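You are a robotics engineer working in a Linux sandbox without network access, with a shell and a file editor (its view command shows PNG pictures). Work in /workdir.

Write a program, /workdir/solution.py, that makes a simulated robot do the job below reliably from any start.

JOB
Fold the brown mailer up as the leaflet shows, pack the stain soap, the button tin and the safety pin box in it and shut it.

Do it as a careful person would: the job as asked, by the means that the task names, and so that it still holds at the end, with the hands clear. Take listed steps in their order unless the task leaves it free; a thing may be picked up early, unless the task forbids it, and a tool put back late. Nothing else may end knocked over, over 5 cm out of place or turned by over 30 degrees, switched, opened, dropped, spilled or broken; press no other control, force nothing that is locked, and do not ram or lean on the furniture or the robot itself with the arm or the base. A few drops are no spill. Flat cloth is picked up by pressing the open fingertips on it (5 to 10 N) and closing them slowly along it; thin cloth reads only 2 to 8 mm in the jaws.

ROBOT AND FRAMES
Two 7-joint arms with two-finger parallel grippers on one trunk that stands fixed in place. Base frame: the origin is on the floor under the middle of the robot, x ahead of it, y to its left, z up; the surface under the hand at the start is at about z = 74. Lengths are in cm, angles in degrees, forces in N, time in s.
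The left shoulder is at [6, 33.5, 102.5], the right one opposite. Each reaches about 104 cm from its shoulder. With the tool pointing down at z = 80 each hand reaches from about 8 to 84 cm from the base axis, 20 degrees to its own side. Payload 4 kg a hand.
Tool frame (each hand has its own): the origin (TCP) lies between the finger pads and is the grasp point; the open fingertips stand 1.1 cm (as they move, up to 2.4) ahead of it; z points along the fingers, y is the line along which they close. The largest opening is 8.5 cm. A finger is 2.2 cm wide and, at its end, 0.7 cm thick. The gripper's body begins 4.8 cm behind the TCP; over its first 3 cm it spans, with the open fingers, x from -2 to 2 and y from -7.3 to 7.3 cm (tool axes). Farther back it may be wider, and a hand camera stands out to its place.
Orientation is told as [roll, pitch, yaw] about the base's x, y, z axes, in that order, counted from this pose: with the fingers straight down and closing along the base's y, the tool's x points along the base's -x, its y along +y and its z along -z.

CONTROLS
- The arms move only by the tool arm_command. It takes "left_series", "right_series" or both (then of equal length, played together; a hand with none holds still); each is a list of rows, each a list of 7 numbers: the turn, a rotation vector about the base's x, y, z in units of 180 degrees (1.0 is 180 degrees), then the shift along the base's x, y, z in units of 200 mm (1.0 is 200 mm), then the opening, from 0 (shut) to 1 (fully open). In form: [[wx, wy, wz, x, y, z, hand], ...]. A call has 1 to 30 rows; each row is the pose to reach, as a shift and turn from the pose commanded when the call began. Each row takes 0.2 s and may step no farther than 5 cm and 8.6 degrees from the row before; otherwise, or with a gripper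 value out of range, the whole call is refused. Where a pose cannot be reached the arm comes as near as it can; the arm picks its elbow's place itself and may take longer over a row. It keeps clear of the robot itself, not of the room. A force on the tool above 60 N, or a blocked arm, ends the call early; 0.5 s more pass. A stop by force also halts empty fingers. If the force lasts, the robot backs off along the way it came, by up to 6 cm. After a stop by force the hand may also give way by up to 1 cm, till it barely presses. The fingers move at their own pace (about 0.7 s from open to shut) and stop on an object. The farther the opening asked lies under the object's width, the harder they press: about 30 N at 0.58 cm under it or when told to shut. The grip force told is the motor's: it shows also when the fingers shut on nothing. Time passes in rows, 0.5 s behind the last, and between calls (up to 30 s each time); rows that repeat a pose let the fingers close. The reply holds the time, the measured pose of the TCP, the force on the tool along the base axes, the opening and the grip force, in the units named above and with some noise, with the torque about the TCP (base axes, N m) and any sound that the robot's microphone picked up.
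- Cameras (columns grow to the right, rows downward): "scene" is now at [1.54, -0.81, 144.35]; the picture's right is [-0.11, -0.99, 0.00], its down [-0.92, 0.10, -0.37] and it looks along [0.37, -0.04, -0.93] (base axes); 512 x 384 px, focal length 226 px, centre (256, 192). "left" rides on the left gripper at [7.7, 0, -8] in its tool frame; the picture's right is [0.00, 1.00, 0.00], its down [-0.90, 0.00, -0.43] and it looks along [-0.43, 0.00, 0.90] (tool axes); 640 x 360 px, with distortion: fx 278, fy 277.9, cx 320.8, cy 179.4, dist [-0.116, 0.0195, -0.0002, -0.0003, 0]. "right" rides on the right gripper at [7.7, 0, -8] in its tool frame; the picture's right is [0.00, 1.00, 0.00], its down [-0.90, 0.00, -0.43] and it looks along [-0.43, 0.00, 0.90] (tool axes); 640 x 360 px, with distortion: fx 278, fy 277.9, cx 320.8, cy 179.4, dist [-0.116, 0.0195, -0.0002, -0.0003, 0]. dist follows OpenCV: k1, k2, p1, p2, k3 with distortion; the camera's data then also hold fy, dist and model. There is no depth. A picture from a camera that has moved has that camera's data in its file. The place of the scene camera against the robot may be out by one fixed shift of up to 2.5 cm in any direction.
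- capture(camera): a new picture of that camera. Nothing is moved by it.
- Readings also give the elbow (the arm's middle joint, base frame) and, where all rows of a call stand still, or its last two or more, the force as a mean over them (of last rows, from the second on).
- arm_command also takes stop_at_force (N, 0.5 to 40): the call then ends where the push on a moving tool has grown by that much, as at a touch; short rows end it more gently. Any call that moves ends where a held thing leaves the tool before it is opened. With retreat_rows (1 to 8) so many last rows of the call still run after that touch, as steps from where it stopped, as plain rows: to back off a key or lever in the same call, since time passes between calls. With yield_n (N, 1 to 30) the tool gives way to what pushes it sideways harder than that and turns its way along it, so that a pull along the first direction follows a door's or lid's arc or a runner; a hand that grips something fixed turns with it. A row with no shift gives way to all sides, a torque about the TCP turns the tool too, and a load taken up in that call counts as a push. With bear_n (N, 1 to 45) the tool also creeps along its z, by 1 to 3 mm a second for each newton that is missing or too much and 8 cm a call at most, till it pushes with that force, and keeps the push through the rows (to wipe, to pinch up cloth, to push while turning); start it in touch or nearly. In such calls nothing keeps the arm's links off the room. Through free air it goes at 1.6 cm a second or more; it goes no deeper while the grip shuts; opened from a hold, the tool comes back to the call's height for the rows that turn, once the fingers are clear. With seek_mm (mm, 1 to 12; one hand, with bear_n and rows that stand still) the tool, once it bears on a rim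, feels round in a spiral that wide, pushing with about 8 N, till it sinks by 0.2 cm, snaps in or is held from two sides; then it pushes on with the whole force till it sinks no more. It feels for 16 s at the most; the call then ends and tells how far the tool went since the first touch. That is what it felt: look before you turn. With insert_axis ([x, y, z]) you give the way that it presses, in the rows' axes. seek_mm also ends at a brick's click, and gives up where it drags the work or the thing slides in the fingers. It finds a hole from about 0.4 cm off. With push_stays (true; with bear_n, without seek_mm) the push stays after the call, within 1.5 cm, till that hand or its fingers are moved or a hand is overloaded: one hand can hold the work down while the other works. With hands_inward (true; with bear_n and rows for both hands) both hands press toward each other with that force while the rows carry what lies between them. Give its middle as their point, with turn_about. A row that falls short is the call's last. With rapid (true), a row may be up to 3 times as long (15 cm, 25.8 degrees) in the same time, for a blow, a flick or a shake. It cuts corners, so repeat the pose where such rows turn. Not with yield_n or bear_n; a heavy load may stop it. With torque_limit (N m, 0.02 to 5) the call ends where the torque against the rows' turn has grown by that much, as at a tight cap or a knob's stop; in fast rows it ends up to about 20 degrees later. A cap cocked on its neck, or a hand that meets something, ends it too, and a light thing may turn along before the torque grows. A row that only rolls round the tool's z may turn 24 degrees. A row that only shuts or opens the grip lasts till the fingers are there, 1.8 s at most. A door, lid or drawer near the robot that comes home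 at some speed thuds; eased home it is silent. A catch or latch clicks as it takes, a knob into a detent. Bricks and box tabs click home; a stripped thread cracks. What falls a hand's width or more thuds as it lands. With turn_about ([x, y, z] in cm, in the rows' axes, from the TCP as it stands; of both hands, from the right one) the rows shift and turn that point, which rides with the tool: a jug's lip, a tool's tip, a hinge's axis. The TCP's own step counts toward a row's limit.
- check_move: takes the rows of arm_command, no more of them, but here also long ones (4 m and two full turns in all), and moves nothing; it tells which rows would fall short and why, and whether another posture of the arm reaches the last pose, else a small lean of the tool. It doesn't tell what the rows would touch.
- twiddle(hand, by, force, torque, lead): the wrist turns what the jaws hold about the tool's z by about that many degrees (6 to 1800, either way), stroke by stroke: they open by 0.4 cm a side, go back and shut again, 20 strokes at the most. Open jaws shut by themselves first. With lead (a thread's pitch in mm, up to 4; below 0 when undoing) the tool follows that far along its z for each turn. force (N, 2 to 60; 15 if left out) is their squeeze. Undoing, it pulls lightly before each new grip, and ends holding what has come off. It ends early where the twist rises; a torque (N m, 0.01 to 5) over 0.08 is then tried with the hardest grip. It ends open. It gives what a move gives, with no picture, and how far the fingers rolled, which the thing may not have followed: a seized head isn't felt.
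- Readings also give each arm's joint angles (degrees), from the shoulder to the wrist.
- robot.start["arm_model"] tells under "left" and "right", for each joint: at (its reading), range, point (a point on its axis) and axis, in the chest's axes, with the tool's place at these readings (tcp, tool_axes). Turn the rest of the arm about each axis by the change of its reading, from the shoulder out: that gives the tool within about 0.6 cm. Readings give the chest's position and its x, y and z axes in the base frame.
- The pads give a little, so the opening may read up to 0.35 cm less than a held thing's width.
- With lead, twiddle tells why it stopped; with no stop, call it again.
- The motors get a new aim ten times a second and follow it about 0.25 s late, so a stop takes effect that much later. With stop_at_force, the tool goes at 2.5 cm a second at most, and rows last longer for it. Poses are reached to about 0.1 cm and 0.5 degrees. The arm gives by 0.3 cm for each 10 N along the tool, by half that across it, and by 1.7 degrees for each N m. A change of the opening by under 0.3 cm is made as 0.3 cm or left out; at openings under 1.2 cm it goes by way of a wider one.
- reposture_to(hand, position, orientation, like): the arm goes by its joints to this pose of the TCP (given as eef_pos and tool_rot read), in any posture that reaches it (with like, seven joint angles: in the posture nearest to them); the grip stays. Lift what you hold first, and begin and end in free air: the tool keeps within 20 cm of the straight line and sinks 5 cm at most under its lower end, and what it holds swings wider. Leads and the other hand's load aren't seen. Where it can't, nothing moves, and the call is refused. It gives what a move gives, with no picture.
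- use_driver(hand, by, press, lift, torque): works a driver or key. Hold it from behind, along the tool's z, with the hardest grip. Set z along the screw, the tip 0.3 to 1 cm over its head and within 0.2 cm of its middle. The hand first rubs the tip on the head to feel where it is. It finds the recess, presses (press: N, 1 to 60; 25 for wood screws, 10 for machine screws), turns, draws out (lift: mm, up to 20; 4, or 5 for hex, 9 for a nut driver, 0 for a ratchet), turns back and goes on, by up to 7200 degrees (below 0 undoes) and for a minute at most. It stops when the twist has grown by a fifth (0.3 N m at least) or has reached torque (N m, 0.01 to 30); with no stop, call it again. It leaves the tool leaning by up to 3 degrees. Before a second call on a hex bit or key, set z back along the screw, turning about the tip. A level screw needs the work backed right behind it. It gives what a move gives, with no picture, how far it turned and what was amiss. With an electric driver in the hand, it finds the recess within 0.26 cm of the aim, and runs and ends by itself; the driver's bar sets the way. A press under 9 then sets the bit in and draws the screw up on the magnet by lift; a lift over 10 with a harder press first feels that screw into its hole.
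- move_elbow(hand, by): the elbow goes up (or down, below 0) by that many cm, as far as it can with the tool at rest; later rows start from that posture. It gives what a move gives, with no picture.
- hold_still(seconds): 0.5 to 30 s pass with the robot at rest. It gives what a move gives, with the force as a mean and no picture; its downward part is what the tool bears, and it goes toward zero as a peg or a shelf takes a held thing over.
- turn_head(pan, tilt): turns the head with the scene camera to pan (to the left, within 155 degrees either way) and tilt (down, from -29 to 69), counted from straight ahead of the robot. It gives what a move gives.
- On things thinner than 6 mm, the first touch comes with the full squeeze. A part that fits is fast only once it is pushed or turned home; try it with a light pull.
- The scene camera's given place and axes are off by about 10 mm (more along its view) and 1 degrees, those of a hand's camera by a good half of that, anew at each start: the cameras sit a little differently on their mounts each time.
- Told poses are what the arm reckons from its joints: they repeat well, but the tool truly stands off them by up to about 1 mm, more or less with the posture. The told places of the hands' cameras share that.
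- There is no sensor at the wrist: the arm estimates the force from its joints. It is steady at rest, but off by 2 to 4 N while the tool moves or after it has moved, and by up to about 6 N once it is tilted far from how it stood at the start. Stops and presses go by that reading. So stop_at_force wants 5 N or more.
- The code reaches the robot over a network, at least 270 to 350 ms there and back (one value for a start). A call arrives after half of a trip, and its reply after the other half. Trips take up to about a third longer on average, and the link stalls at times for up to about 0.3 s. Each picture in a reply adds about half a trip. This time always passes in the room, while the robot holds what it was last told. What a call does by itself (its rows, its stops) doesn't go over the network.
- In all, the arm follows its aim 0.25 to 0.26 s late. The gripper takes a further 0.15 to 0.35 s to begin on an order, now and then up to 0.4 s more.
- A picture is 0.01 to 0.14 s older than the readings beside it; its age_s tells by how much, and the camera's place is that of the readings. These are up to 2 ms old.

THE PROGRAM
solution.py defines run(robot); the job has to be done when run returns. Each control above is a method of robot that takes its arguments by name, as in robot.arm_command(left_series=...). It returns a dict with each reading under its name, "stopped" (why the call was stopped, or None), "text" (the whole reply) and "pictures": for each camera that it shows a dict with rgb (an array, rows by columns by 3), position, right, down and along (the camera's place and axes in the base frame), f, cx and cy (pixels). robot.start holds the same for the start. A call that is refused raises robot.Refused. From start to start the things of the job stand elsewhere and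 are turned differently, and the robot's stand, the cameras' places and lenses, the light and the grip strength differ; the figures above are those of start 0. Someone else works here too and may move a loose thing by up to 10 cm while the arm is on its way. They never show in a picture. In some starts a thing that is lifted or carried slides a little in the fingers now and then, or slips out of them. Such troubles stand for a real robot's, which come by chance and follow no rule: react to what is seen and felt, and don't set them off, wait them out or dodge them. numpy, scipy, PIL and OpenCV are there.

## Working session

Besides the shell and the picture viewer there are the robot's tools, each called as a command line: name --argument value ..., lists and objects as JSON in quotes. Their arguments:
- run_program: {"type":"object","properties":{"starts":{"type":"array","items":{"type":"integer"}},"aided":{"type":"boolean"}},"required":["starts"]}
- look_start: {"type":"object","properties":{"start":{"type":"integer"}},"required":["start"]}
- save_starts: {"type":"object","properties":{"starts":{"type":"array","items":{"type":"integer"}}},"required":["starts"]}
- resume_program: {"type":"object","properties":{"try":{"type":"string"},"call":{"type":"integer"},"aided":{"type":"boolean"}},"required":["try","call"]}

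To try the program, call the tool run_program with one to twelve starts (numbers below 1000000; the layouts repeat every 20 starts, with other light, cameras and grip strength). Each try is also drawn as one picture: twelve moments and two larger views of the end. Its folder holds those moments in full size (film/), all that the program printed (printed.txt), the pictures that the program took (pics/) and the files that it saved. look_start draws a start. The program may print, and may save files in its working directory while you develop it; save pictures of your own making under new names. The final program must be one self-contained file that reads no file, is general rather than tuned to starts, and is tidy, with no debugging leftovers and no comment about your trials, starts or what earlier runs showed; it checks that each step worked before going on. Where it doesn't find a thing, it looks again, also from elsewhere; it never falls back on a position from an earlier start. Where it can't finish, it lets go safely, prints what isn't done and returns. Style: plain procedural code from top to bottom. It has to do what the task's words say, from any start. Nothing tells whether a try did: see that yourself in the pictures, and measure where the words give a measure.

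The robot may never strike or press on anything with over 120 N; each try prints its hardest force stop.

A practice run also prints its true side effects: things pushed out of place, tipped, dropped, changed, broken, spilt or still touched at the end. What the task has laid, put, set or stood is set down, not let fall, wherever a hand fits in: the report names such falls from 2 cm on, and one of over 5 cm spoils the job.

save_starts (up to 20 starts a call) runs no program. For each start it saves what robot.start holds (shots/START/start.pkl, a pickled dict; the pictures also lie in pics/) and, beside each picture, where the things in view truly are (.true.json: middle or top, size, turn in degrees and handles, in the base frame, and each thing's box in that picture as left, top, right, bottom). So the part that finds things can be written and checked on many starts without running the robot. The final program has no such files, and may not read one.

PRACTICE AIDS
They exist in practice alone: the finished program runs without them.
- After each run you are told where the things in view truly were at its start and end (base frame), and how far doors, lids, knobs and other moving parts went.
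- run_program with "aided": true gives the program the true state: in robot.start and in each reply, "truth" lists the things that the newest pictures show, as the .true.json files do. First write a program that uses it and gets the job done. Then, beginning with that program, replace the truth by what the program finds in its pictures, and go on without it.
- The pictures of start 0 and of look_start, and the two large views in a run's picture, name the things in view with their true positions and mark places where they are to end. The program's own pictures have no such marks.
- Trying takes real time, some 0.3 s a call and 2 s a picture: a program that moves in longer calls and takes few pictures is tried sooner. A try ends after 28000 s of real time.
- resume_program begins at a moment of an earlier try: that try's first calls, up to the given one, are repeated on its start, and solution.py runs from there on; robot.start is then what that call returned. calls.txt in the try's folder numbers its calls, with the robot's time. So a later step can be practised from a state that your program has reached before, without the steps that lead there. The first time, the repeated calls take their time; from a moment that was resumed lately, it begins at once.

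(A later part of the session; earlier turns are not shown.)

```bash
cd /workdir; cat dev/st.py
```

```text
def front_wall():
    RL = lean(28, 0, 180); RR = lean(-20, 0, 0)
    move(left=[at(1, 0, 14, RL, .8)], right=[at(-12, -15, 18, RR), at(-18, -2.5, 12, RR), at(-18, -2.5, 1, RR)])
    hold('left', 1, 0, RL, .8, .4)
    go('left', [[S['left'][0] - S['B'] @ A(2.5, 0, 0), None, None], [S['left'][0] - S['B'] @ A(2.5, 0, .5), None, None]], speed=.5); ang('hold', 'right')
    set_box()
    def path(t):
        r, d = (6.25, 1.5) if t < 70 else (4.8, 0)
        return at(-5.65 - r * cd(t) - .15 * sd(t), -2.5, .15 + r * sd(t) - .15 * cd(t), RR, 0, (-1.05, 0, -d))
    go('right', [at(-15, -2.5, -1.5, RR)] + [path(t) for t in range(-5, 146, 5)] + [path(145)])
    go('right', [path(t) for t in range(140, 59, -10)] + [at(-11, -2.5, 10, RR)]); ang('front', 'right')
    move(left=[at(3, 3, 14, RL, .8), at(12, 8, 20, lean(0, 0, 180), 0)], right=[at(-8, -15, 16, lean(0, -20, -60), .6)])
def lid_lift():
    RR = lean(0, -30, -90); RL = lean(0, 0, 0)
    move(left=[at(20, 0, 15, RL), at(30.6,-4,8,RL),at(30.6,-4,1,RL)],right=[at(0,-4,12,RR,.6), at(6.5,-4,6,RR,.6),at(6.5,-4,2,RR,.6)]); go('right',[at(6.5,-4,-.4,RR,.6)],speed=.5)
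    go('left', [at(30.6, -4, -.1, RL)]+[at(29.3, -4, -.15, RL)]*3, speed=.4); ang('touch')
    def path(s):
        p = chain([10.95, 5.65], A(1, .3) * s, .15); k = p - A(0, .15); p = p - unit(k) * .35
        return at(11.95+1.05 + p[0], -4, p[1] - .15, RL)
    go('left', [path(s) for s in np.arange(1, 26.1, 1.5)]); ang('up', 'right')
    go('left', [path(s) for s in np.arange(26,5,-3)]+[at(31,-4,1.5,RL)]); ang('released', 'right')
def back_wall():
    RR = lean(-28, 0, 0); V = 0
    go('right', [at(-1, -10, 10, lean(0, -30, -60), .6), at(.5, 0, 10, RR, .6), at(.5, 0, 2.5, RR, .6)])
    go('right', [at(.5, 0, -.3, RR, .6)], speed=.5)
    RL = lean(0, 0, 0)
    go('left', [at(31, V, -.1, RL), at(29.5, V, -.1, RL)], speed=.5); ang('under', 'right')
    def edge(b):
        l = np.interp(b, [0, 15, 36, 64], [0, 3, 15, 5]); R = lean(l, 0, 0)
        a = A(b, np.interp(b, [0, 12, 36, 64], [9, 19, 28, 60]), 2 + .05 * b); th = a.sum()
        back = np.interp(th + l, [80, 100], [2.2, 0])
        p = chain([6.3, 10.95, 5.65 - (2.2 - back)], a, .1)
        return at(5.65 + p[0], V, p[1], R, 0, (1.15, 0, -back))
    for b0 in range(0, 64, 16):
        go('left', [edge(b) for b in np.arange(b0, b0 + 16.1, 2)]); ang(f'b{b0+16}', 'right')
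    go('left', [edge(b) for b in range(60, 35, -4)] + [at(21, V, 17, RL), at(24, V, 20, RL)]); ang('rel', 'left', 'right')
    R1 = lean(5, 0, 180)
    go('left', [at(24, V, 20, R1), at(23.5, V, 5, R1)] + [at(u, V, z, lean(l, 0, 180)) for u, z, l in ((20, 4.5, 18), (17, 4, 25), (13.5, 3, 32))]); ang('in', 'right')
    def face(b):
        p = chain([5.2], [b], .15)
        return at(5.65 + p[0], V, p[1], lean(np.interp(b, [60, 140], [37, 20]), 0, 180), 0, (-1.05, 0, 0))
    for a, b in ((30, 60), (60, 90), (90, 120), (120, 145)):
        go('left', [face(t) for t in np.linspace(a, b, 6)]); ang(f'{b}', 'right')
    go('left', [face(b) for b in range(140, 55, -10)]+[at(14, V, 4, lean(32, 0, 180))]); ang('rel', 'right')
def lid_push():
    RR = aim([.5, -.75, .43], [-.8, 0, .6]); RL = lean(-8, 0, 0)
    go('right', [at(.5, 0, 10, lean(-28, 0, 0), .6), at(0, -18, 14, lean(0, -30, 0)), at(15, -22, 12, RR), at(18, -16, 6, RR)])
    go('left', [at(20, 0, 26, lean(0, 0, 0), .6), at(-2.5, -3, 24, RL, .6)]); press('left', -2.5, -3, RL, .6)
    def lid(B, gap=0): return touch(*spot('L', dict(B=B, L=30), 15.95, -6.8, gap), RR)
    go('right', [lid(25, 1.5)] + [lid(t) for t in range(25, 101, 5)]); ang('lid', 'scene')
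    go('right', [lid(t) for t in range(95, 34, -10)] + [at(15, -18, 9, RR), at(3, -24, 14, lean(0, -30, 0))]); ang('rel', 'scene')
def wall_push():
    RR = lean(-28, 0, 0); R1 = lean(5, 0, 180)
    go('left', [at(-2.5, -3, 27, lean(0, 0, 0), 0), at(24, 0, 27, R1), at(24, 0, 5, R1)])
    go('right', [at(-4, -15, 14, RR, .6), at(-1.5, 0, 12, RR, .6)]); press('right', -1.5, 0, RR, .6)
    def face(b): return touch(*spot('B', dict(B=b), 10.75, 0), lean(np.interp(b, [60, 140], [37, 25]), 0, 180))
    go('left', [at(u, 0, z, lean(l, 0, 180)) for u, z, l in ((20, 4.5, 18), (17, 4, 25), (13.5, 3, 32))]); ang('in', 'scene')
    go('left', [face(t) for t in range(40, 147, 5)] + [face(147)] * 2); ang('over', 'scene')
    go('left', [face(b) for b in range(140, 55, -10)] + [at(17, 0, 4, lean(25, 0, 180)), at(24, 0, 5, R1), at(24, 0, 27, R1)]); ang('rel', 'scene')
def ears(s):
    h = 'left' if s > 0 else 'right'; n = 'L' if s > 0 else 'R'
    for k, nm in ((-1, n + 'fe'), (1, n + 'be')):
        R = lean(-5 * k, 45 * s, 125 * s)
        def pt(E, gap=0): return touch(*spot(nm, {'B': 73, 'F': 73, nm: E}, k * 7.8, s * 12.7, gap), R)
        go(h, [at(k * 10.5, s * 20, 10, R), at(k * 10.5, s * 18, 3, R), pt(0, 3)] + [pt(E) for E in range(0, 147, 7)] + [pt(147)]); ang(nm, 'scene')
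        go(h, [pt(E) for E in range(140, 59, -20)] + [at(k * 3, s * 17, 4, R), at(k * 3, s * 20, 10, R)]); ang('rel', 'scene')
def side_angles(s, O, rho):
    n = 'L' if s > 0 else 'R'
    return {n + 'o': O, n + 't': rho / 2, n + 'i': rho / 2}
def side_lift(s, top=1.0):
    h = 'left' if s > 0 else 'right'; n = 'L' if s > 0 else 'R'; R = lean(0, 0, 90 * s)
    go(h, [at(0, s * 24.5, 12, R), at(0, s * 24.5, 1, R)])
    go(h, [at(0, s * 24.5, -.1, R)] + [at(0, s * 23.2, -.15, R)] * 3, speed=.4); ang('touch', 'scene')
    def path(t):
        P = spot(n + 'i', side_angles(s, 14 * t, 60 * t), 0, s * 22.45, -.1)[0]
        P = P - unit(P - A(0, s * 9.3, .15)) * .3
        return at(0, P[1] + s * 1.05, P[2] - .25, R)
    for a, b in ((0, .33), (.33, .66), (.66, top)):
        go(h, [path(t) for t in np.linspace(a, b, 6)]); ang(f'lift {b}', 'scene')
    go(h, [path(t) for t in np.linspace(top, .4, 4)] + [at(0, s * 25, 3, R), at(0, s * 26, 8, R)]); ang('rel', 'scene')
def cap(s, yaw, U=0, tu=0):
    h = 'left' if s > 0 else 'right'; n = 'L' if s > 0 else 'R'
    def inner(P, l, w, side):
        R = S['B'] @ turn([0, 1, 0], tu) @ join([-s * l, 0, yaw]); y = R[:, 1] * np.sign(R[:, 1] @ S['B'] @ A(0, s, 0)); o = w / 8.5
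        p, _, _ = at(*P, R, o); return [p + y * (w / 2 + side), R, o]
    def one(O, rho, d, l, w, side): return inner(spot(n + 'i', side_angles(s, O, rho), U, s * (16.3 + d))[0], l, w, side)
    def two(O, rho, d, r):
        a = side_angles(s, O, rho); I = spot(n + 'i', a, U, s * (16.3 + d))[0]; Q = spot(n + 'o', a, U, s * (9.3 + r))[0]; k = Q - I
        return inner(I, np.degrees(np.arctan2(-k[2], s * k[1])), np.linalg.norm(k), 0)
    go(h, [inner(A(U, s * 25, 8), 48, 0, .65), inner(A(U, s * 23, 1.4), 48, 0, .65), inner(A(U, s * 20.3, 1.4), 48, 0, .65)]); ang('under', 'scene')
    go(h, [inner(A(U, s * 18.9, 3.8), 48, 0, .65), one(22, 46, 3.5, 48, 0, .65), one(35, 60, 3.7, 45, 2, .65)], speed=1); ang('35 60', 'scene')
    go(h, [one(50, 80, 4, 35, 5, .65), one(50, 80, 4, 35, 5, .65)], speed=1); ang('50 80', 'scene')
    go(h, [one(58, 90, 4.1, 32, 6.5, .3), one(65, 100, 4.3, 30, 7, 0)], speed=1); ang('65 100', 'scene')
    for k in ((75, 108, 4.5, 3.4), (86, 115, 4.5, 3), (90, 140, 4.5, 2.2), (90, 165, 4.5, 2), (90, 180, 4.5, 2)):
        g = two(*k); r = go(h, [g, g, g], speed=1); ang(f'{k} w{r[h + "_gripper_width"]} f{r[h + "_gripper_force"]}', 'scene')
        if 'sound' in r['text'] or 'click' in r['text']: print(r['text'][-300:])
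    r = go(h, [[None, None, 0]] * 4); ang(f'shut w{r[h + "_gripper_width"]} f{r[h + "_gripper_force"]}', 'scene'); print(r['text'][-300:])
    go(h, [[None, None, .3]] * 3); draw(h, 10); ang('open', 'scene')
def ear_press(s, yaw, top=92):
    h = 'left' if s > 0 else 'right'; R = lean(0, 0, yaw)
    def pt(a, dz=0):
        u = 5.65 + 5.2 * cd(a) - 3.9 * sd(a); z = .15 + 5.2 * sd(a) + 3.9 * cd(a)
        return at(0, s * 9.8, z + dz, R, 2 * (u - .65) / 8.5)
    go(h, [pt(66, 8), pt(66, 1), pt(66, 1)]); go(h, [pt(66, -.25)] * 2, speed=.3); ang('touch', 'scene', h)
    for a in (72, 78, 84, 90, 95): r = go(h, [pt(a, -.3)] * 4)
    ang('stop', 'scene', h)
    r = go(h, [pt(top, -.3)] * 5); ang(f'eased {r[h + "_gripper_width"]}', 'scene', h)
def roll(s, yaw, U=0, tu=0):
    h = 'left' if s > 0 else 'right'; n = 'L' if s > 0 else 'R'
    def inner(P, l, w, side):
        R = S['B'] @ turn([0, 1, 0], tu) @ join([-s * l, 0, yaw]); y = R[:, 1] * np.sign(R[:, 1] @ S['B'] @ A(0, s, 0)); o = w / 8.5
        p, _, _ = at(*P, R, o); return [p + y * (w / 2 + side), R, o]
    def one(O, rho, d, l, w, side): return inner(spot(n + 'i', side_angles(s, O, rho), U, s * (16.3 + d))[0], l, w, side)
    def two(O, rho, d, r):
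        a = side_angles(s, O, rho); I = spot(n + 'i', a, U, s * (16.3 + d))[0]; Q = spot(n + 'o', a, U, s * (9.3 + r))[0]; k = Q - I
        return inner(I, np.degrees(np.arctan2(-k[2], s * k[1])), np.linalg.norm(k), 0)
    g = one(57, 85, 4.1, 32, 7.5, .3)
    go(h, [[g[0] - g[1][:, 2] * 8, g[1], g[2]], g]); ang('on', 'scene', h)
    go(h, [one(65, 100, 4.3, 30, 7, 0)], speed=1); ang('65 100', 'scene', h)
    for k in ((75, 108, 4.5, 3.4), (86, 115, 4.5, 3), (90, 140, 4.5, 2.2), (90, 165, 4.5, 2), (90, 180, 4.5, 2)):
        g = two(*k); r = go(h, [g, g, g], speed=1); ang(f'{k} w{r[h + "_gripper_width"]} f{r[h + "_gripper_force"]}', 'scene', h)
        if 'sound' in r['text'] or 'click' in r['text']: print([l for l in r['text'].split('\n') if 'click' in l or 'sound' in l])
    r = go(h, [[None, None, 0]] * 4); ang(f'shut w{r[h + "_gripper_width"]} f{r[h + "_gripper_force"]}', 'scene', h); print([l for l in r['text'].split('\n') if 'click' in l or 'sound' in l])
    go(h, [[None, None, .3]] * 3); ang('open', 'scene', h); draw(h, 10); ang('out', 'scene', h)
def side_tools(s, yaw, U=0):
    h = 'left' if s > 0 else 'right'; n = 'L' if s > 0 else 'R'; side = 'left ' if s > 0 else 'right '
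    def inner(P, l, w, side):
        R = S['B'] @ join([-s * l, 0, yaw]); y = R[:, 1] * np.sign(R[:, 1] @ S['B'] @ A(0, s, 0)); o = w / 8.5
        p, _, _ = at(*P, R, o); return [p + y * (w / 2 + side), R, o]
    def one(O, rho, d, l, w, side): return inner(spot(n + 'i', side_angles(s, O, rho), U, s * (16.3 + d))[0], l, w, side)
    def two(O, rho, d, r):
        a = side_angles(s, O, rho); I = spot(n + 'i', a, U, s * (16.3 + d))[0]; Q = spot(n + 'o', a, U, s * (9.3 + r))[0]; k = Q - I
        return inner(I, np.degrees(np.arctan2(-k[2], s * k[1])), np.linalg.norm(k), 0)
    def st(tag, r):
        S['truth'] = {}; shot('scene'); shot(h); T = S['truth']
        print(tag, r[h + '_gripper_width'], r[h + '_gripper_force'], heard(r), [T[k]['now'] if k in T else None for k in [side + k for k in ('outer wall', 'wall top', 'inner wall', 'front ear', 'back ear')] + ['front wall', 'back wall']], tip(h), force(h).round(0))
    return inner, one, two, st
def ear_pt(s, yaw, a, dz=0):
    u = 5.65 + 5.2 * cd(a) - 3.9 * sd(a); z = .15 + 5.2 * sd(a) + 3.9 * cd(a)
    return at(0, s * 9.8, z + dz, lean(0, 0, yaw), 2 * (u - .65) / 8.5)
def side_raise(s, yaw):
    h = 'left' if s > 0 else 'right'; n = 'L' if s > 0 else 'R'; R = lean(0, 0, yaw); inner, one, two, st = side_tools(s, yaw)
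    def cfg(O, rho): return {n + 'o': O, n + 't': rho - 9 if rho > 18 else rho / 2, n + 'i': 9 if rho > 18 else rho / 2}
    go(h, [at(0, s * 24.5, 12, R), at(0, s * 24.5, 1, R)])
    st('touch', go(h, [at(0, s * 24.5, -.1, R)] + [at(0, s * 23.2, -.15, R)] * 3, speed=.4))
    def edge(t):
        P = spot(n + 'i', cfg(8 * t, 78 * t), 0, s * 22.45, -.1)[0]
        P = P - unit(P - A(0, s * 9.3, .15)) * .3
        return at(0, P[1] + s * 1.05, P[2] - .25, R)
    def face(O, rho, d=4.5): P = spot(n + 'i', cfg(O, rho), 0, s * (16.3 + d))[0]; return at(0, P[1] + s * 1.05, P[2], R)
    st('half', go(h, [edge(t) for t in np.linspace(0, .5, 9)]))
    st('up', go(h, [edge(t) for t in np.linspace(.5, 1, 9)]))
    st('slid', go(h, [face(0, 88)], speed=.7))
    for a, b in (((0, 88), (25, 90)), ((25, 90), (50, 93)), ((50, 93), (72, 95))):
        st(b, go(h, [face(*k) for k in np.linspace(a, b, 6)]))
    st('rel', go(h, [face(*k) for k in np.linspace((72, 95), (25, 40), 8)] + [at(0, s * 20, 14, R)]))
def side_up(s):
    h = 'left' if s > 0 else 'right'; n = 'L' if s > 0 else 'R'; R = lean(0, 0, 90 * s); inner, one, two, st = side_tools(s, 0)
    def cfg(O, rho): return {n + 'o': O, n + 't': rho - min(15, rho / 2), n + 'i': min(15, rho / 2)}
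    go(h, [at(0, s * 24.7, 14, R), at(0, s * 24.7, 1, R)])
    go(h, [at(0, s * 24.7, -.25, R)] * 3, speed=.4); z0 = tip(h)[2]
    for v in (23.15, 22.85, 22.55):
        go(h, [at(0, s * 24.7 if v > 23 else s * (v + .3), z0 - .04, R)] + [at(0, s * v, z0 - .04, R)] * 3, speed=.4); e = s * tip(h)[1]
        if e - v > .25: break
    print('edge', z0, e)
    def polar(p, d): return at(0, s * (e - 13.15 + (13.15 - d) * cd(p)), z0 - .04 + (13.15 - d) * sd(p), R)
    go(h, [polar(0, .3)] * 2 + [polar(p, .3) for p in range(1, 12)] + [polar(11, .3), polar(9, .15), polar(6, 0), polar(3, -.5), polar(2, -1), polar(0, -1)])
    K = [(0, .28), (10, .3), (19, .42), (28, .72)]
    st('one', go(h, [polar(0, -.3)] + [polar(0, .28)] * 3 + [polar(*k) for a, b in zip(K, K[1:]) for k in np.linspace(a, b, 9)[1:]]))
    st('down', go(h, [polar(20, .3), polar(10, 0), at(0, s * 24.3, 1.5, R), at(0, s * 24.3, .15, R)], speed=1))
    def edge(O, rho):
        P = spot(n + 'i', cfg(O, rho), 0, s * 22.45, -.1)[0]
        P = P - unit(P - A(0, s * 9.3, .15)) * .3
        return at(0, P[1] + s * 1.05, max(.15, P[2] - .9), R)
    K = [(0, 8), (10, 20), (15, 32), (12, 55), (6, 88)]
    st('two', go(h, [edge(0, 8)] * 2 + [edge(*k) for a, b in zip(K, K[1:]) for k in np.linspace(a, b, 6)[1:]]))
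    R2 = lean(0, 48 * s, 90 * s)
    st('rel', go(h, [edge(2, 70), edge(0, 50), at(0, s * 23.5, 4, R), at(0, s * 23, 3, R2)]))
    def face(O, rho, d): return touch(*spot(n + 'i', cfg(O, rho), 0, s * (16.3 + d)), R2)
    low = lambda v: tips(0, s * v, .15, R2, 0)
    go(h, [low(21), low(18)], speed=1.5)
    K = [(3, 42, 2.2), (25, 50, 2), (55, 55, 2), (84, 60, 2)]
    st('up', go(h, [face(*k) for a, b in zip(K, K[1:]) for k in np.linspace(a, b, 7)[1:]]))
    st('rel', go(h, [face(70, 55, 2), face(55, 48, 2), face(35, 40, 2), at(0, s * 22, 10, R2), at(0, s * 22, 18, R)]))
def ear_hold(s, yaw):
    h = 'left' if s > 0 else 'right'; R = lean(0, 0, yaw)
    def pt(a, dz):
        u = 5.65 + 5.2 * cd(a) - 3.9 * sd(a); z = .15 + 5.2 * sd(a) + 3.9 * cd(a)
        return at(0, s * np.interp(a, [66, 80], [9.8, 9.1]), z + dz, R, 2 * (u - .65) / 8.5)
    go(h, [pt(66, 10), pt(66, 1), pt(66, 1)]); go(h, [pt(66, -.25)] * 2, speed=.3); ang('touch', 'scene', h)
    for a in (72, 78, 84, 90, 95): r = go(h, [pt(a, -.3)] * 4)
    ang('stop', 'scene', h)
    r = go(h, [pt(89.5, -.3)] * 5); ang(f'eased {r[h + "_gripper_width"]}', 'scene', h)
def roll2(s, yaw, tu, U):
    h = 'left' if s > 0 else 'right'; n = 'L' if s > 0 else 'R'; st = side_tools(s, 0)[3]
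    def inner(P, l, w, side):
        R = S['B'] @ turn([1, 0, 0], -s * l) @ join([0, tu, yaw]); y = R[:, 1] * np.sign(R[:, 1] @ S['B'] @ A(0, s, 0)); o = w / 8.5
        p, _, _ = at(*P, R, o); return [p + y * (w / 2 + side), R, o]
    def one(O, rho, d, l, w, side): return inner(spot(n + 'i', side_angles(s, O, rho), U, s * (16.3 + d))[0], l, w, side)
    def two(O, rho, d, r):
        a = side_angles(s, O, rho); I = spot(n + 'i', a, U, s * (16.3 + d))[0]; Q = spot(n + 'o', a, U, s * (9.3 + r))[0]; k = Q - I
        return inner(I, np.degrees(np.arctan2(-k[2], s * k[1])), np.linalg.norm(k), 0)
    st('by', go(h, [inner(A(U, s * 20, 17), 45, 7, .65), inner(A(U, s * 18, 9), 45, 7, .65)]))
    go(h, [one(45, 55, 3.8, 45, 7, .65), one(52, 75, 4, 38, 7, .65)], speed=1)
    st('65', go(h, [one(58, 90, 4.1, 32, 7, .3), one(65, 100, 4.3, 30, 7, 0)], speed=1))
    for k in ((75, 108, 4.5, 3.4), (86, 115, 4.5, 3), (90, 128, 4.5, 2.5), (90, 140, 4.5, 2.2), (90, 160, 4.5, 2)):
        g = two(*k); r = go(h, [g, g, g], speed=1)
        if k[1] == 140: st(k, r)
        if force(h)[2] > 14: raise Halt()
    def g(z, w, l=0): return at(U, s * (9.45 - max(w, .9) / 2), z, S['B'] @ turn([1, 0, 0], -s * l) @ join([0, tu, yaw]), w / 8.5)
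    go(h, [g(1.1, 3.2)] * 4)
    for w, z in ((2.4, 1.1), (1.6, 1.25), (.85, 1.4)): go(h, [g(z, w)] * 4)
    r = go(h, [g(1.4, 0)] * 5); st('shut', r)
    for k in range(3):
        if r[h + '_gripper_width'] < 1.05: break
        r = go(h, [g(1.4, 0, 6), g(1.4, 0, -6), g(1.4, 0, 6), g(1.4, 0), g(1.4, 0)]); st('wiggle', r)
    st('open', go(h, [g(1.4, 3)] * 5))
    return g, st
def front_hold(s):
    h = 'left' if s > 0 else 'right'; R = lean(0, 8 * s, 270 * s)
    go(h, [at(-5.75, s * 4, 12, R, .3), at(-5.75, s * 4, 3.2, R, .3)]); return go(h, [at(-5.75, s * 4, 3.2, R, 0)] * 5)
def front_free(s):
    h = 'left' if s > 0 else 'right'
    go(h, [[None, None, .3]] * 4); draw(h, 9)
def tuck_pose(T, L, o, out=0):
    R, t = frames(dict(B=89, L=L, T=T))['T']
    return at(*(R @ A(26.5, -5.6 - out, .15) + t), aim([0, -1, 0], R @ A(-1, 0, 0)), o)
def tuck_fold():
    go('right', [tuck_pose(-1, -4, .4, 16)]); posture('right', tuck_pose(-1, -4, .4, 16), 10); go('right', [tuck_pose(-1, -4, .4, 10), tuck_pose(-1, -4, .4)]); ang('on', 'scene', 'right')
    st('pinch', 'right', go('right', [tuck_pose(-1, -4, 0)] * 5))
    for a, b in ((0, 40), (40, 90), (90, 120), (120, 142)):
        st(b, 'right', go('right', [tuck_pose(T, -4, 0) for T in np.linspace(a, b, 8)] + [tuck_pose(b, -4, 0)]))
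    go('right', [tuck_pose(T, -4, 0) for T in np.linspace(142, 72, 10)])
    go('right', [tuck_pose(72, -4, .25)] * 4 + [tuck_pose(72, -4, .25, 12)]); ang('off', 'scene', 'right')
def wing(s, wait=0):
    h = 'left' if s > 0 else 'right'; nm = 'Lw' if s > 0 else 'Rw'; R = lean(-5, 48 * s, 125 * s)
    def pt(E, gap=0): return touch(*spot(nm, {'B': 89, 'L': np.interp(E, [0, 25, 90, 147], [-4, 8, -3, -12]), nm: E}, 15.25, s * 11.6, gap), R)
    go(h, [at(9.5, s * 23, 19, R)]); posture(h, at(9.5, s * 23, 19, R), 5)
    go(h, [at(9.5, s * 21, 17, R), at(9.5, s * 17, 11, R), pt(0, 2)])
    go(h, [pt(E) for E in np.arange(0, 148, 7)] + [pt(147)]); ang(f'{nm}', 'scene', h)
    for k in range(wait): S['robot'].hold_still(seconds=30)
    go(h, [pt(E) for E in range(140, 59, -20)] + [at(2, s * 17, 11, R), at(2, s * 21, 17, R)]); ang('rel', 'scene', h)
def seat(s, g, st):
    h = 'left' if s > 0 else 'right'
    R = lean(0, 0, 270 if s > 0 else -90); go(h, [g(9, 3), at(-1.5, s * 8.9, 9, R, 0)] + [at(-1.5, s * 8.9, 8, R, 0)] * 3)
    st('press', go(h, [at(-1.5, s * 8.9, 5.5, R, 0)] * 3, speed=.5)); st('up', go(h, [at(-1.5, s * 8.9, 9, R, 0)]))
def tuck_crease(v=-3):
    R = lean(0, -5, -270)
    def g(T, dz=0):
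        front = 5.65 - 4.2 * sd(T) + .15 * cd(T); back = np.interp(T, [110, 140], [7.6, 5.85])
        return at((front + back) / 2, v, 17.4 + 4.2 * cd(T) + .15 * sd(T) + dz, R, (back - front) / 8.5)
    go('right', [at(-4, -12, 25, R, .7), g(70, 4), g(70, 1)]); ang('over', 'scene', 'right')
    for a, b in ((70, 110), (110, 140), (140, 160), (160, 175)):
        st(b, 'right', go('right', [g(T) for T in np.linspace(a, b, 8)] + [g(b)] * 2))
    st('shut', 'right', go('right', [[None, None, 0]] * 4))
    S['robot'].hold_still(seconds=20); ang('held', 'scene', 'right')
    go('right', [g(T) for T in np.linspace(170, 80, 12)] + [g(80, 4)]); ang('rel', 'scene', 'right')
def top_hold(s):
    h = 'left' if s > 0 else 'right'; R = lean(0, 14 * s, 270 * s)
    go(h, [at(-3, s * 10.2, 11, R, 0)] + [at(-3, s * 9.85, 7.6, R, 0)] * 3); go(h, [at(-3, s * 9.85, 5.9, R, 0)] * 3, speed=.4)
def corner(L, T, tilt, h=3.3, gap=0, wide=0, v=-2, d=None):
    """fingertips on the lid's back and on the tuck's face; tilt toward +u"""
    a = dict(B=90, L=L, T=T); R = lean(tilt, 0, -270); y = A(cd(tilt), 0, -sd(tilt)); z = A(sd(tilt), 0, cd(tilt))
    Q = spot('T', a, 22.9 + h, v)[0]; C = spot('L', a, 22.9, v)[0]; D = spot('L', a, 21.9, v)[0] - C
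    if d is None: d = (Q - C) @ z / (D @ z)
    P = C + D * d; back = max(P @ y, C @ y) + gap; front = back - wide if wide else Q @ y
    return at(*(P + y * ((front + back) / 2 - P @ y)), R, (back - front) / 8.5), d
def close_lid():
    c = lambda *a, **k: corner(*a, **k)[0]
    def first(T, dz=0):
        R = lean(15, 0, -270); y = A(cd(15), 0, -sd(15)); a = dict(B=90, L=0, T=T)
        Q = spot('T', a, 26.2, -2)[0]; w = (spot('L', a, 20.5, -2)[0] - Q) @ y + np.interp(T, [95, 122], [1.5, 0])
        return at(*(Q + y * w / 2 + A(0, 0, dz)), R, w / 8.5)
    go('right', [at(-4, -12, 25, lean(0, 0, -270), .6), first(70, 4), first(70, 1)]); ang('over', 'scene', 'right')
    st('grip', 'right', go('right', [first(T) for T in np.linspace(70, 122, 12)] + [c(0, 122, 15)] * 3)); d = corner(0, 122, 15)[1]; print('d', d)
    for a, b in ((0, 16), (16, 24), (24, 32), (32, 48), (48, 60), (60, 67)):
        st(b, 'right', go('right', [c(L, 122, 15 - L) for L in np.arange(a, b + .1, 2)]))
        if abs(force('right')[2]) > 12: raise Halt()
    w = S['right'][2] * 8.5
    st('upright', 'right', go('right', [c(67 + 5 * k, 122, -52 * (1 - k), wide=w + (4.6 - w) * k, d=d) for k in np.linspace(0, 1, 9)]))
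    for a, b in ((72, 80), (80, 86), (86, 91)):
        st(b, 'right', go('right', [c(L, 122, 0, wide=4.6, d=d) for L in np.arange(a, b + .1, 1)] + [c(b, 122, 0, wide=4.6, d=d)]))
    rise('right', 10); ang('free', 'scene', 'right')
def corner2(L, T, h=3.3, d=4.5, v=0, tilt=None, wide=None, dz=0):
    a = dict(B=90.5, L=L, T=T); Q = spot('T', a, 22.9 + h, v)[0]; P = spot('L', a, 22.9 - d, v)[0]; k = P - Q
    tilt = np.degrees(np.arctan2(-k[2], k[0])) if tilt is None else tilt; w = wide or np.linalg.norm(k)
    return at(*(P - A(cd(tilt), 0, -sd(tilt)) * w / 2 + A(0, 0, dz)), lean(tilt, 0, -270), w / 8.5), tilt, w
def close_lid():
    R = lean(0, 0, -270)
    def back(L, gap=0):
        P = spot('L', dict(B=90.5, L=L), 20.4, 0, gap)[0]; return at(P[0] + .65, 0, P[2], R, 0)
    R = lean(15, 0, -270)
    def back(L, gap=0): return at(*(spot('L', dict(B=90.5, L=L), 21.4, 0, gap)[0] + A(.65, 0, 0)), lean(0, 0, -270))
    go('right', [at(-4, -12, 22, lean(0, 0, -270), 0), at(10, 0, 21.5, lean(0, 0, -270), 0), back(-6, 2.5)]); ang('behind', 'scene', 'right')
    for a, b in ((-6, 15), (15, 40), (40, 72)):
        st(b, 'right', go('right', [back(L) for L in np.arange(a, b + .1, 2.)]))
    go('right', [back(L) for L in range(70, 30, -8)] + [back(34, 3)]); ang('rel', 'scene', 'right')
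    c = lambda *a, **k: corner2(*a, **k)[0]
    go('right', [c(46, 70, dz=6), c(46, 70, dz=3), c(46, 70, dz=3)])
    st('on', 'right', go('right', [c(46, 70), c(48, 74)], speed=1))
    K = [(48, 74), (55, 120), (62, 122), (68, 118)]
    for a, b in zip(K, K[1:]):
        st(b, 'right', go('right', [c(*k) for k in np.linspace(a, b, 8)] + [c(*b)]))
        if abs(force('right')[2]) > 12: raise Halt()
    _, t, w = corner2(68, 118)
    st('upright', 'right', go('right', [c(68 + 5 * k, 118, tilt=t * (1 - k), wide=w + (6 - w) * k) for k in np.linspace(0, 1, 9)]))
    for a, b in ((73, 80), (80, 86), (86, 92)):
        st(b, 'right', go('right', [c(L, 118, tilt=0, wide=6) for L in np.arange(a, b + .1, 1)] + [c(b, 118, tilt=0, wide=6)] * 2))
    rise('right', 10); ang('free', 'scene', 'right')
```

```bash
cd /workdir; for f in e29 e32 e33 e34 kin geo vis; do echo "## $f"; cat dev/$f.py; done; cat mont.py
```

```text
## e29
def main(robot):
    S['q'] = 1
    set_box()
    RL = lean(-3, 10, 270); RR = lean(0, -10, 0)
    go('left', [at(-2.5, 5, 14, lean(0, 0, 200), .25), at(-.5, 6, 14, RL, .25)]); press('left', -.5, 5.5, RL, .25, 1.2)
    side_up(-1)
    go('left', [at(-.5, 6, 16, RL, .25), at(0, 22, 18, lean(0, 0, 200), 0), at(0, 24.5, 16, lean(0, 0, 90), 0)])
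    shot('scene'); set_box()
    go('right', [at(-1, -3, 18, RR, .4)]); press('right', -1, -3, RR, .4, 1.2)
    side_up(1)
    draw('right', 16); ang('free', 'scene', 'left', 'right')
    shot('scene'); set_box()
    go('right', [at(0, -20, 20, lean(0, -30, 0), .8)])
    go('left', [at(0, 20, 20, lean(0, 0, 270), .8)])
    ear_hold(1, 270)
    g, st = roll2(-1, 0, 0, 0)
    go('left', [[S['left'][0] + A(0, 0, 1), None, .3]] * 3); rise('left', 12)
    seat(-1, g, st); shot('scene'); set_box()
    go('right', [g(9, 3), g(2, 3)] + [g(2, 0)] * 5); ang('held', 'scene', 'left'); set_box()
    go('left', [at(-2, 22, 22, lean(-10, 15, 180), .8)]); posture('left', S['left'], -25)
    g, st = roll2(1, 180, -15, -.5); go('right', [[None, None, .35]] * 4); rise('right', 9); go('right', [at(-3, -20, 16, lean(0, 0, 0), 0)]); seat(1, g, st); ang('end', 'scene')
    shot('scene'); shot('left'); set_box()
    go('left', [at(-6, 8, 16, lean(0, 8, 270), .3)])
    front_hold(1); ang('held', 'scene')
    go('right', [at(0, -22, 22, lean(0, 0, 0), .4)])
    tuck_fold()
    wing(-1)
    front_free(1); go('left', [at(-3, 20, 18, lean(0, 0, 180), 0)])
    shot('scene'); shot('right'); set_box()
    go('right', [at(-5, -18, 18, lean(0, -8, -200), .3)])
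    front_hold(-1); wing(1, 3); front_free(-1); ang('end', 'scene', 'left', 'right')
## e32
def main(robot):
    shot('scene'); shot('left'); set_box()
    go('right', [at(-6, -14, 16, lean(0, -5, -270), .3)])
    go('left', [at(-4, 18, 16, lean(0, 14, 200), 0), at(-3, 13, 14, lean(0, 14, 270), 0)])
    top_hold(1); ang('held', 'scene', 'left'); close_lid(); draw('left', 8); ang('end', 'scene', 'right', 'left')
## e33
def main(robot):
    shot('scene'); set_box(); h = 'right'; V = -3.5
    RL = lean(22, 0, 180); R = lean(0, 0, 0)
    move(left=[at(1, -2, 14, RL, .8)], right=[at(-14, -15, 18, R), at(-14.2, V, 12, R), at(-14.2, V, 1, R)])
    press('left', 0, -2, RL, .8, 1.3); shot('scene'); set_box(); ang('held', 'right')
    go(h, [at(-14.2, V, -.25, R)] * 3, speed=.4); z0 = tip(h)[2]
    go(h, [at(-14.2, V, z0 - .04, R)] + [at(-12.4, V, z0 - .04, R)] * 3, speed=.4); e = tip(h)[0]; ang(f'edge {z0:.2f} {e:.2f}', 'right')
    def polar(p, d, z=0): return at(e + 6.25 - (6.25 - d) * cd(p), V, z0 - .04 + max(0, (6.25 - d) * sd(p) - z), R)
    D = 1.3
    go(h, [polar(0, D)] * 3); ang('push', 'right')
    for a, b in ((0, 10), (10, 16), (16, 22), (22, 30), (30, 40)):
        go(h, [polar(p, D) for p in np.arange(a, b + .1, 2)]); ang(f'up {b}', 'right')
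    go(h, [polar(25, .2), polar(15, -.5), polar(5, -1)]); ang('rel', 'right')
## e34
def chk(h, way):
    rows = [[float(x) for x in (*(Rot.from_matrix(R @ S[h][1].T).as_rotvec() / np.pi), *((p - S[h][0]) / 20), o)] for p, R, o in way]
    return S['robot'].check_move(**{h + '_series': rows})
def main(robot):
    S['c'] = A(0, 0, 74); S['B'] = np.eye(3)
    go('left', [at(40, 42, 28, lean(0, 0, 60))])
    for y in (0, 12, 24):
        for l in (0, -15):
            r = chk('right', [at(35, y, 10, lean(l, 0, 0))] + [at(x, y, 0, lean(l, 0, 0)) for x in range(30, 13, -1)]); print(y, l, r['text'][:330].replace('\n', ' '))
    print(r.keys())
## kin
import numpy as np, pickle
from scipy.spatial.transform import Rotation as Rot
AM=pickle.load(open('/workdir/shots/15/start.pkl','rb'))['arm_model']; CH=np.array([0,0,102.49])
def rodr(a,t):
    K=np.array([[0,-a[2],a[1]],[a[2],0,-a[0]],[-a[1],a[0],0]]); return np.eye(3)+np.sin(t)*K+(1-np.cos(t))*K@K
def fkj(h,q):
    m=AM[h]; R=np.eye(3); t=np.zeros(3); P=[]; Z=[]
    for a,p,q0,qi in zip(m['axis'],m['point'],m['at'],q):
        a=np.array(a)/np.linalg.norm(a); p=np.array(p); P.append(R@p+t+CH); Z.append(R@a)
        r=rodr(a,np.radians(qi-q0)); t=R@(p-r@p)+t; R=R@r
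    p=R@np.array(m['tcp'])+t+CH; P=np.array(P); Z=np.array(Z)
    return p,R@np.array(m['tool_axes']).T,P,np.vstack([np.cross(Z,p-P).T,Z.T*30])
def track(h,q,p,R,w=np.ones(7)):
    q=np.array(q,float)
    for i in range(30):
        pp,RR,P,J=fkj(h,q); e=np.r_[p-pp,Rot.from_matrix(R@RR.T).as_rotvec()*30]
        if np.linalg.norm(e)<.02: break
        e*=min(1,2/np.linalg.norm(e)); Jw=J*w
        q+=np.degrees(w*(Jw.T@np.linalg.solve(Jw@Jw.T+np.eye(6)*.5,e)))
    return q,P
## geo
import numpy as np, cv2
from scipy.spatial.transform import Rotation as Rot
exec(open('dev/lib.py').read()); exec(open('dev/lib2.py').read())
S['c']=A(0,0,0); S['B']=np.eye(3)
PTS={}
for n,(_,_,_,P) in PAN.items():
    P=np.array(P,np.float32); g=np.mgrid[P[:,0].min():P[:,0].max():.3,P[:,1].min():P[:,1].max():.3].reshape(2,-1).T
    g=[q for q in g if cv2.pointPolygonTest(P,(float(q[0]),float(q[1])),False)>=0]
    for a,b in zip(P,np.roll(P,-1,0)): g+=list(np.linspace(a,b,int(np.linalg.norm(b-a)/.15)+2))
    PTS[n]=np.c_[np.array(g),np.full(len(g),.15)]
def cloud(ang):
    F=frames(ang); return {n:PTS[n]@F[n][0].T+F[n][1] for n in PAN}
def boxd(Q,lo,hi):
    d=np.maximum(np.array(lo)-Q,Q-np.array(hi)); return np.linalg.norm(np.maximum(d,0),axis=1)+np.minimum(d.max(1),0)
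def polyd(Q,P):
    P=np.array(P,float); a=P; b=np.roll(P,-1,0); e=b-a; w=Q[:,None]-a; t=np.clip((w*e).sum(2)/(e*e).sum(1),0,1); d=np.linalg.norm(w-t[...,None]*e,axis=2).min(1)
    c=e[:,0]*w[...,1]-e[:,1]*w[...,0]; return np.where((c>=0).all(1)|(c<=0).all(1),-d,d)
def prism(Q,P,hx):
    d=np.c_[polyd(np.c_[abs(Q[:,1]),Q[:,2]],P),abs(Q[:,0])-hx]; return np.linalg.norm(np.maximum(d,0),axis=1)+np.minimum(d.max(1),0)
def parts(X,pose):
    p,R,o=pose; Q=(X-p)@R; Q[:,2]=2.37-Q[:,2]; w=o*4.25; s=2.37-reach(o); r=np.hypot(Q[:,0],Q[:,1])
    ky=np.interp(o,[0,.5,1],[6.3,6.8,7.0]); ks=np.interp(o,[0,.5,1],[8.7,10,11.2])
    cyl=lambda rad,a,b:(lambda d:np.linalg.norm(np.maximum(d,0),axis=1)+np.minimum(d.max(1),0))(np.c_[r-rad,np.maximum(a-Q[:,2],Q[:,2]-b)])
    return {'pad':prism(Q,[(w,s),(w+.65,s),(w+.9,s+.6),(w,s+.6)],1.05),'finger':prism(Q,[(w,s+.6),(w+.9,s+.6),(w+3.05,s+4.4),(w+3.05,s+5.4),(w,s+4.4)],1.25),
     'link':prism(Q,[(w,s+4.4),(w+3.05,s+4.8),(ky,ks),(3.5,11.5),(1,10)],1.9),'palm':boxd(Q,(-2,-3,7.15),(2,3,11)),'body':cyl(3.8,10.4,16),'cam':boxd(Q,(3,-1.7,10.7),(9.7,1.7,14)),
     'box':boxd(Q,(-5.5,-2.5,10.7),(-3,2.5,14.4)),'bar':boxd(Q,(3,-4.7,16),(7.8,4.7,19.5)),'wrist':cyl(4.7,16,36)}
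TABLE=np.c_[np.mgrid[-40:50:.7,-50:50:.7].reshape(2,-1).T,np.zeros(129*143)]
def clear(pose,ang,lim=1.,tag='',table=True):
    C=cloud(ang); out=[]
    if table: C['table']=TABLE
    for n,X in C.items():
        for k,d in parts(X,pose).items():
            if d.min()<lim+(0 if n!='table' else 1.5*(k not in('pad','finger'))): out.append((round(d.min()-(.15 if n!='table' else 0),1),k,n))
    wr=pose[0]-pose[1][:,2]*31
    print(tag,'wrist',wr.round(0),' '.join(f'{k}-{n}:{d}' for d,k,n in sorted(out)))
## vis
import numpy as np, cv2, pickle
def project(p, P):
    P = np.asarray(P, float); d = P - p['position']
    z = d @ p['along']; x = d @ p['right'] / z; y = d @ p['down'] / z
    if 'dist' in p:
        k1, k2, p1, p2, k3 = p['dist']; r2 = x * x + y * y; k = 1 + r2 * (k1 + r2 * (k2 + r2 * k3))
        x, y = x * k + 2 * p1 * x * y + p2 * (r2 + 2 * x * x), y * k + p1 * (r2 + 2 * y * y) + 2 * p2 * x * y
    return np.stack([p['cx'] + p['f'] * x, p['cy'] + p.get('fy', p['f']) * y], -1)
def rect(p, c, yaw, ur, vr, z, s):
    a = np.radians(yaw); U = np.array([np.cos(a), np.sin(a), 0]); V = np.array([-np.sin(a), np.cos(a), 0])
    u = ur[1] - np.arange(int((ur[1] - ur[0]) * s)) / s; v = vr[1] - np.arange(int((vr[1] - vr[0]) * s)) / s
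    P = np.array([c[0], c[1], z]) + u[:, None, None] * U + v[None, :, None] * V
    m = project(p, P).astype(np.float32) - .5
    return cv2.remap(np.ascontiguousarray(p['rgb'][..., ::-1]), m[..., 0], m[..., 1], cv2.INTER_CUBIC)
def grid(im, ur, vr, s):
    for u in range(int(ur[0]), int(ur[1]) + 1):
        y = int(round((ur[1] - u) * s)); cv2.putText(im, str(u), (2, y + 4), 0, .4, (0, 0, 255))
        for v in range(int(vr[0]), int(vr[1]) + 1):
            x = int(round((vr[1] - v) * s)); cv2.circle(im, (x, y), 1, (255, 0, 0), -1)
            if u == int(ur[0]) + 1: cv2.putText(im, str(v), (x - 8, y + 15), 0, .4, (0, 0, 255))
    return im
import sys,cv2,glob,numpy as np
run=sorted(glob.glob('runs/*'))[-1] if sys.argv[1]=='-' else glob.glob(f'runs/{sys.argv[1]}*')[0]
fs=[]
for a in sys.argv[2:] or ['pics/*.png']:
    fs+=[f for f in sorted(glob.glob(f'{run}/{a}')) if '/pics/000_' not in f]
ims=[]
for f in fs:
    a=cv2.imread(f)
    if 'left' in f or 'right' in f: a=a[::-1,::-1]
    s=min(640/a.shape[1],400/a.shape[0]) if len(fs)<=9 else min(480/a.shape[1],300/a.shape[0])
    a=cv2.resize(a,None,fx=s,fy=s,interpolation=cv2.INTER_AREA); cv2.putText(a,f.split('/')[-1][:-4],(4,16),0,.55,(0,0,255),2); ims.append(a)
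H=max(a.shape[0] for a in ims); Wd=max(a.shape[1] for a in ims); n=(2 if len(ims)<=4 else 3) if len(ims)<=9 else 4; n=min(n,len(ims))
o=np.zeros((H*((len(ims)+n-1)//n),Wd*n,3),np.uint8)
for i,a in enumerate(ims): o[i//n*H:i//n*H+a.shape[0],i%n*Wd:i%n*Wd+a.shape[1]]=a
cv2.imwrite('v/m.png',o); print(run,len(ims))
```

View /workdir/start0/pics/000_scene.png

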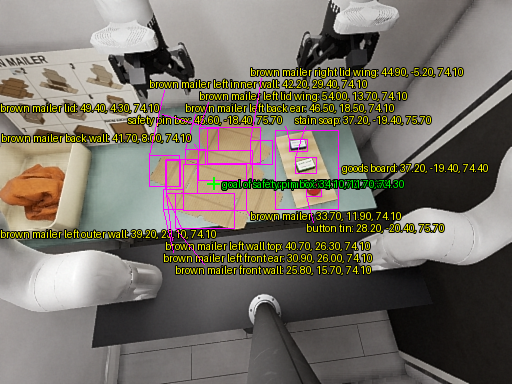

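```bash
cd /workdir; python3 - <<'E'
import json,pickle,numpy as np
for n in range(20):
    T={}
    for c in ('scene','left','right'):
        for t in json.load(open(f'shots/{n}/pics/000_{c}.true.json'))['things']: T[t['name']]=t
    s=pickle.load(open(f'shots/{n}/start.pkl','rb'))
    if n==0:
        print(list(s.keys()))
        for k,t in T.items():
            if 'now' not in t: print(k,{a:b for a,b in t.items() if a!='name'})
    f=lambda k:(np.round(T[k]['centre'][:2]).astype(int).tolist(),round(T[k].get('yaw',0))) if k in T and 'centre' in T[k] else None
    print(n,f('brown mailer'),[f(k) for k in T if 'now' not in T[k] and k!='brown mailer'],np.round(s['left_eef_pos']),np.round(s['right_eef_pos']))
E
nproc; free -g | head -2; python3 -c "import cv2,scipy,numpy;print(cv2.__version__,scipy.__version__,numpy.__version__)"
```

```text
['stopped', 'text', 'time_s', 'left_eef_pos', 'left_tool_rot', 'left_wrist_force', 'left_moment', 'left_gripper_width', 'left_gripper_force', 'left_joint angles', 'left_elbow', 'right_eef_pos', 'right_tool_rot', 'right_wrist_force', 'right_moment', 'right_gripper_width', 'right_gripper_force', 'right_joint angles', 'right_elbow', 'chest position', 'chest axes', 'head pan, tilt', 'pictures', 'arm_model']
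brown mailer {'centre': [33.7, 11.9, 74.1], 'size': [18.6, 11.3, 0.3], 'yaw': -116.0, 'tilt': 0, 'foot_top_z': [74.0, 74.3], 'box': [453, -11, 591, 127]}
stain soap {'centre': [37.2, -19.4, 75.7], 'size': [6.2, 3.8, 1.7], 'yaw': -80.0, 'tilt': 0, 'foot_top_z': [74.9, 76.6], 'box': [296, 65, 344, 101]}
brown mailer inside {'top': [34.1, 11.7, 74.3], 'size': [14.2, 8.6], 'yaw': -116.0}
button tin {'centre': [28.2, -20.4, 75.7], 'size': [4.8, 4.8, 1.7], 'yaw': -84.0, 'tilt': 0, 'foot_top_z': [74.9, 76.6], 'box': [293, -8, 331, 32]}
safety pin box {'centre': [45.6, -18.4, 75.7], 'size': [5.6, 3.4, 1.6], 'yaw': -89.0, 'tilt': 0, 'foot_top_z': [74.9, 76.5], 'box': [307, 128, 345, 153]}
goods board {'centre': [37.2, -19.4, 74.4], 'size': [14.0, 28.0, 0.9], 'yaw': -84.0, 'tilt': 0, 'foot_top_z': [74.0, 74.9], 'box': [250, -25, 372, 176]}
0 ([34, 12], -116) [([37, -19], -80), None, ([28, -20], -84), ([46, -18], -89), ([37, -19], -84)] [ 43.  17. 107.] [ 42. -19. 107.]
1 ([36, 21], -105) [([42, -17], -78), None, ([33, -18], -82), ([51, -16], -87), ([42, -17], -82)] [ 49.  24. 102.] [ 43. -15. 108.]
2 ([46, 12], -116) [([48, -26], -120), None, ([40, -21], -124), ([55, -31], -129), ([48, -26], -124)] [ 53.  11. 101.] [ 53. -34.  99.]
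3 ([35, 16], -92) [([52, -18], 92), None, ([61, -18], 88), ([43, -18], 83), ([52, -18], 88)] [51. 20. 99.] [ 43. -17. 106.]
4 ([40, 18], -91) [([49, -19], -93), None, ([40, -18], -97), ([58, -20], -102), ([49, -19], -97)] [ 50.  22. 104.] [ 51. -20. 101.]
5 ([37, 13], -113) [([48, -18], -99), None, ([39, -16], -103), ([56, -20], -108), ([48, -18], -103)] [ 51.  19. 101.] [ 43. -17. 106.]
6 ([44, 24], -120) [([42, -7], 100), None, ([51, -6], 96), ([34, -8], 91), ([42, -7], 96)] [ 49.  40. 107.] [ 46.  -7. 104.]
7 ([39, 4], -113) [([41, -32], 13), None, ([42, -41], 9), ([39, -24], 4), ([41, -32], 9)] [ 54.   2. 106.] [ 50. -38.  99.]
8 ([34, 21], -91) [([47, -16], 23), None, ([50, -25], 19), ([44, -8], 14), ([47, -16], 19)] [50. 20. 98.] [ 49. -23. 101.]
9 ([40, 9], -106) [([47, -30], -117), None, ([39, -25], -121), ([54, -34], -126), ([47, -30], -121)] [ 37.   5. 104.] [ 49. -39.  99.]
10 ([44, 27], -122) [([48, -17], 22), None, ([51, -26], 18), ([46, -9], 13)] [ 47.  27. 101.] [ 45. -11. 108.]
11 ([46, 19], -64) [([52, -14], -68), None, ([44, -16], -72), ([60, -11], -77), ([52, -14], -72)] [ 50.  21. 103.] [ 49. -22. 102.]
12 ([34, 20], -83) [([48, -19], 65), None, ([56, -23], 61), ([40, -15], 56), ([48, -19], 61)] [ 50.  21. 106.] [ 51. -18. 102.]
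13 ([43, 20], -83) [([56, -15], 86), None, ([65, -16], 82), ([47, -13], 77), ([56, -15], 82)] [ 50.  22. 104.] [ 51. -19. 103.]
14 ([37, 29], -88) [([54, -9], 109), None, ([63, -7], 105), ([46, -12], 100), ([54, -9], 105)] [ 53.  33. 101.] [ 54.  -9. 102.]
15 ([38, 13], -92) [([50, -28], -97), None, ([42, -27], -101), ([59, -30], -106), ([50, -28], -101)] [ 45.   7. 104.] [ 47. -27. 106.]
16 ([38, 18], -60) [([50, -17], 83), None, ([59, -19], 79), ([41, -16], 74), ([50, -17], 79)] [50. 21. 99.] [ 49. -23. 101.]
17 ([37, 15], -112) [([49, -22], -103), None, ([40, -19], -107), ([57, -25], -112), ([49, -22], -107)] [52. 17. 97.] [ 55. -31.  99.]
18 ([40, 21], -112) [([45, -24], -14), None, ([42, -32], -18), ([48, -15], -23), ([45, -24], -18)] [ 50.  22. 103.] [ 48. -26. 103.]
19 ([30, 17], -97) [([40, -19], 82), None, ([48, -21], 78), ([31, -17], 73), ([40, -19], 78)] [ 51.  18. 100.] [ 48. -25. 107.]
2
               total        used        free      shared  buff/cache   available
Mem:               3           0           3           0           0           3
4.12.0 1.16.1 2.3.5
```

```bash
cd /workdir; cat tab3.py; python3 - <<'E'
import pickle,cv2,numpy as np
ims=[]
for n in (0,6,11):
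    s=pickle.load(open(f'shots/{n}/start.pkl','rb'))
    ims.append(np.hstack([s['pictures'][c]['rgb'][::-1,::-1,::-1] for c in('left','right')]))
print({k:(v if k!='rgb' else v.shape) for k,v in s['pictures']['left'].items()})
cv2.imwrite('v/a.png',np.vstack(ims))
E
```

```text
import json,pickle,numpy as np,cv2
from dev.vis import *
out=[]
for i in range(20):
    T={}
    for c in ['scene','left','right']:
        for t in json.load(open(f'shots/{i}/pics/000_{c}.true.json'))['things']: T[t['name']]=t
    print(i,[(n[:8],T[n]['centre'][:2],T[n]['yaw']) for n in ['brown mailer','mailer leaflet','dryer basket'] if n in T], [T[n]['size'] for n in ['mailer leaflet','dryer basket'] if n in T] if i<3 else '')
    d=pickle.load(open(f'shots/{i}/start.pkl','rb'))
    im=rect(d['pictures']['scene'],(0,0),0,(10,85),(-50,70),74,3.2)
    for x in range(20,85,10): cv2.line(im,(0,int((85-x)*3.2)),(8,int((85-x)*3.2)),(0,0,255))
    cv2.putText(im,str(i),(12,20),0,.7,(0,0,255),2); out.append(im)
cv2.imwrite('v/a.png',np.vstack([np.hstack(out[r*4:r*4+4]) for r in range(5)]))
{'position': array([ 42.52,  20.56, 110.8 ]), 'right': array([8.e-04, 1.e+00, 2.e-04]), 'down': array([ 9.022e-01, -8.000e-04,  4.313e-01]), 'along': array([ 4.313e-01, -2.000e-04, -9.022e-01]), 'f': 278.0, 'cx': 320.8, 'cy': 179.4, 'fy': 277.9, 'dist': array([-0.116 ,  0.0195, -0.0002, -0.0003,  0.    ]), 'model': 'radial', 'age_s': 0.041, 'rgb': (360, 640, 3)}
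```

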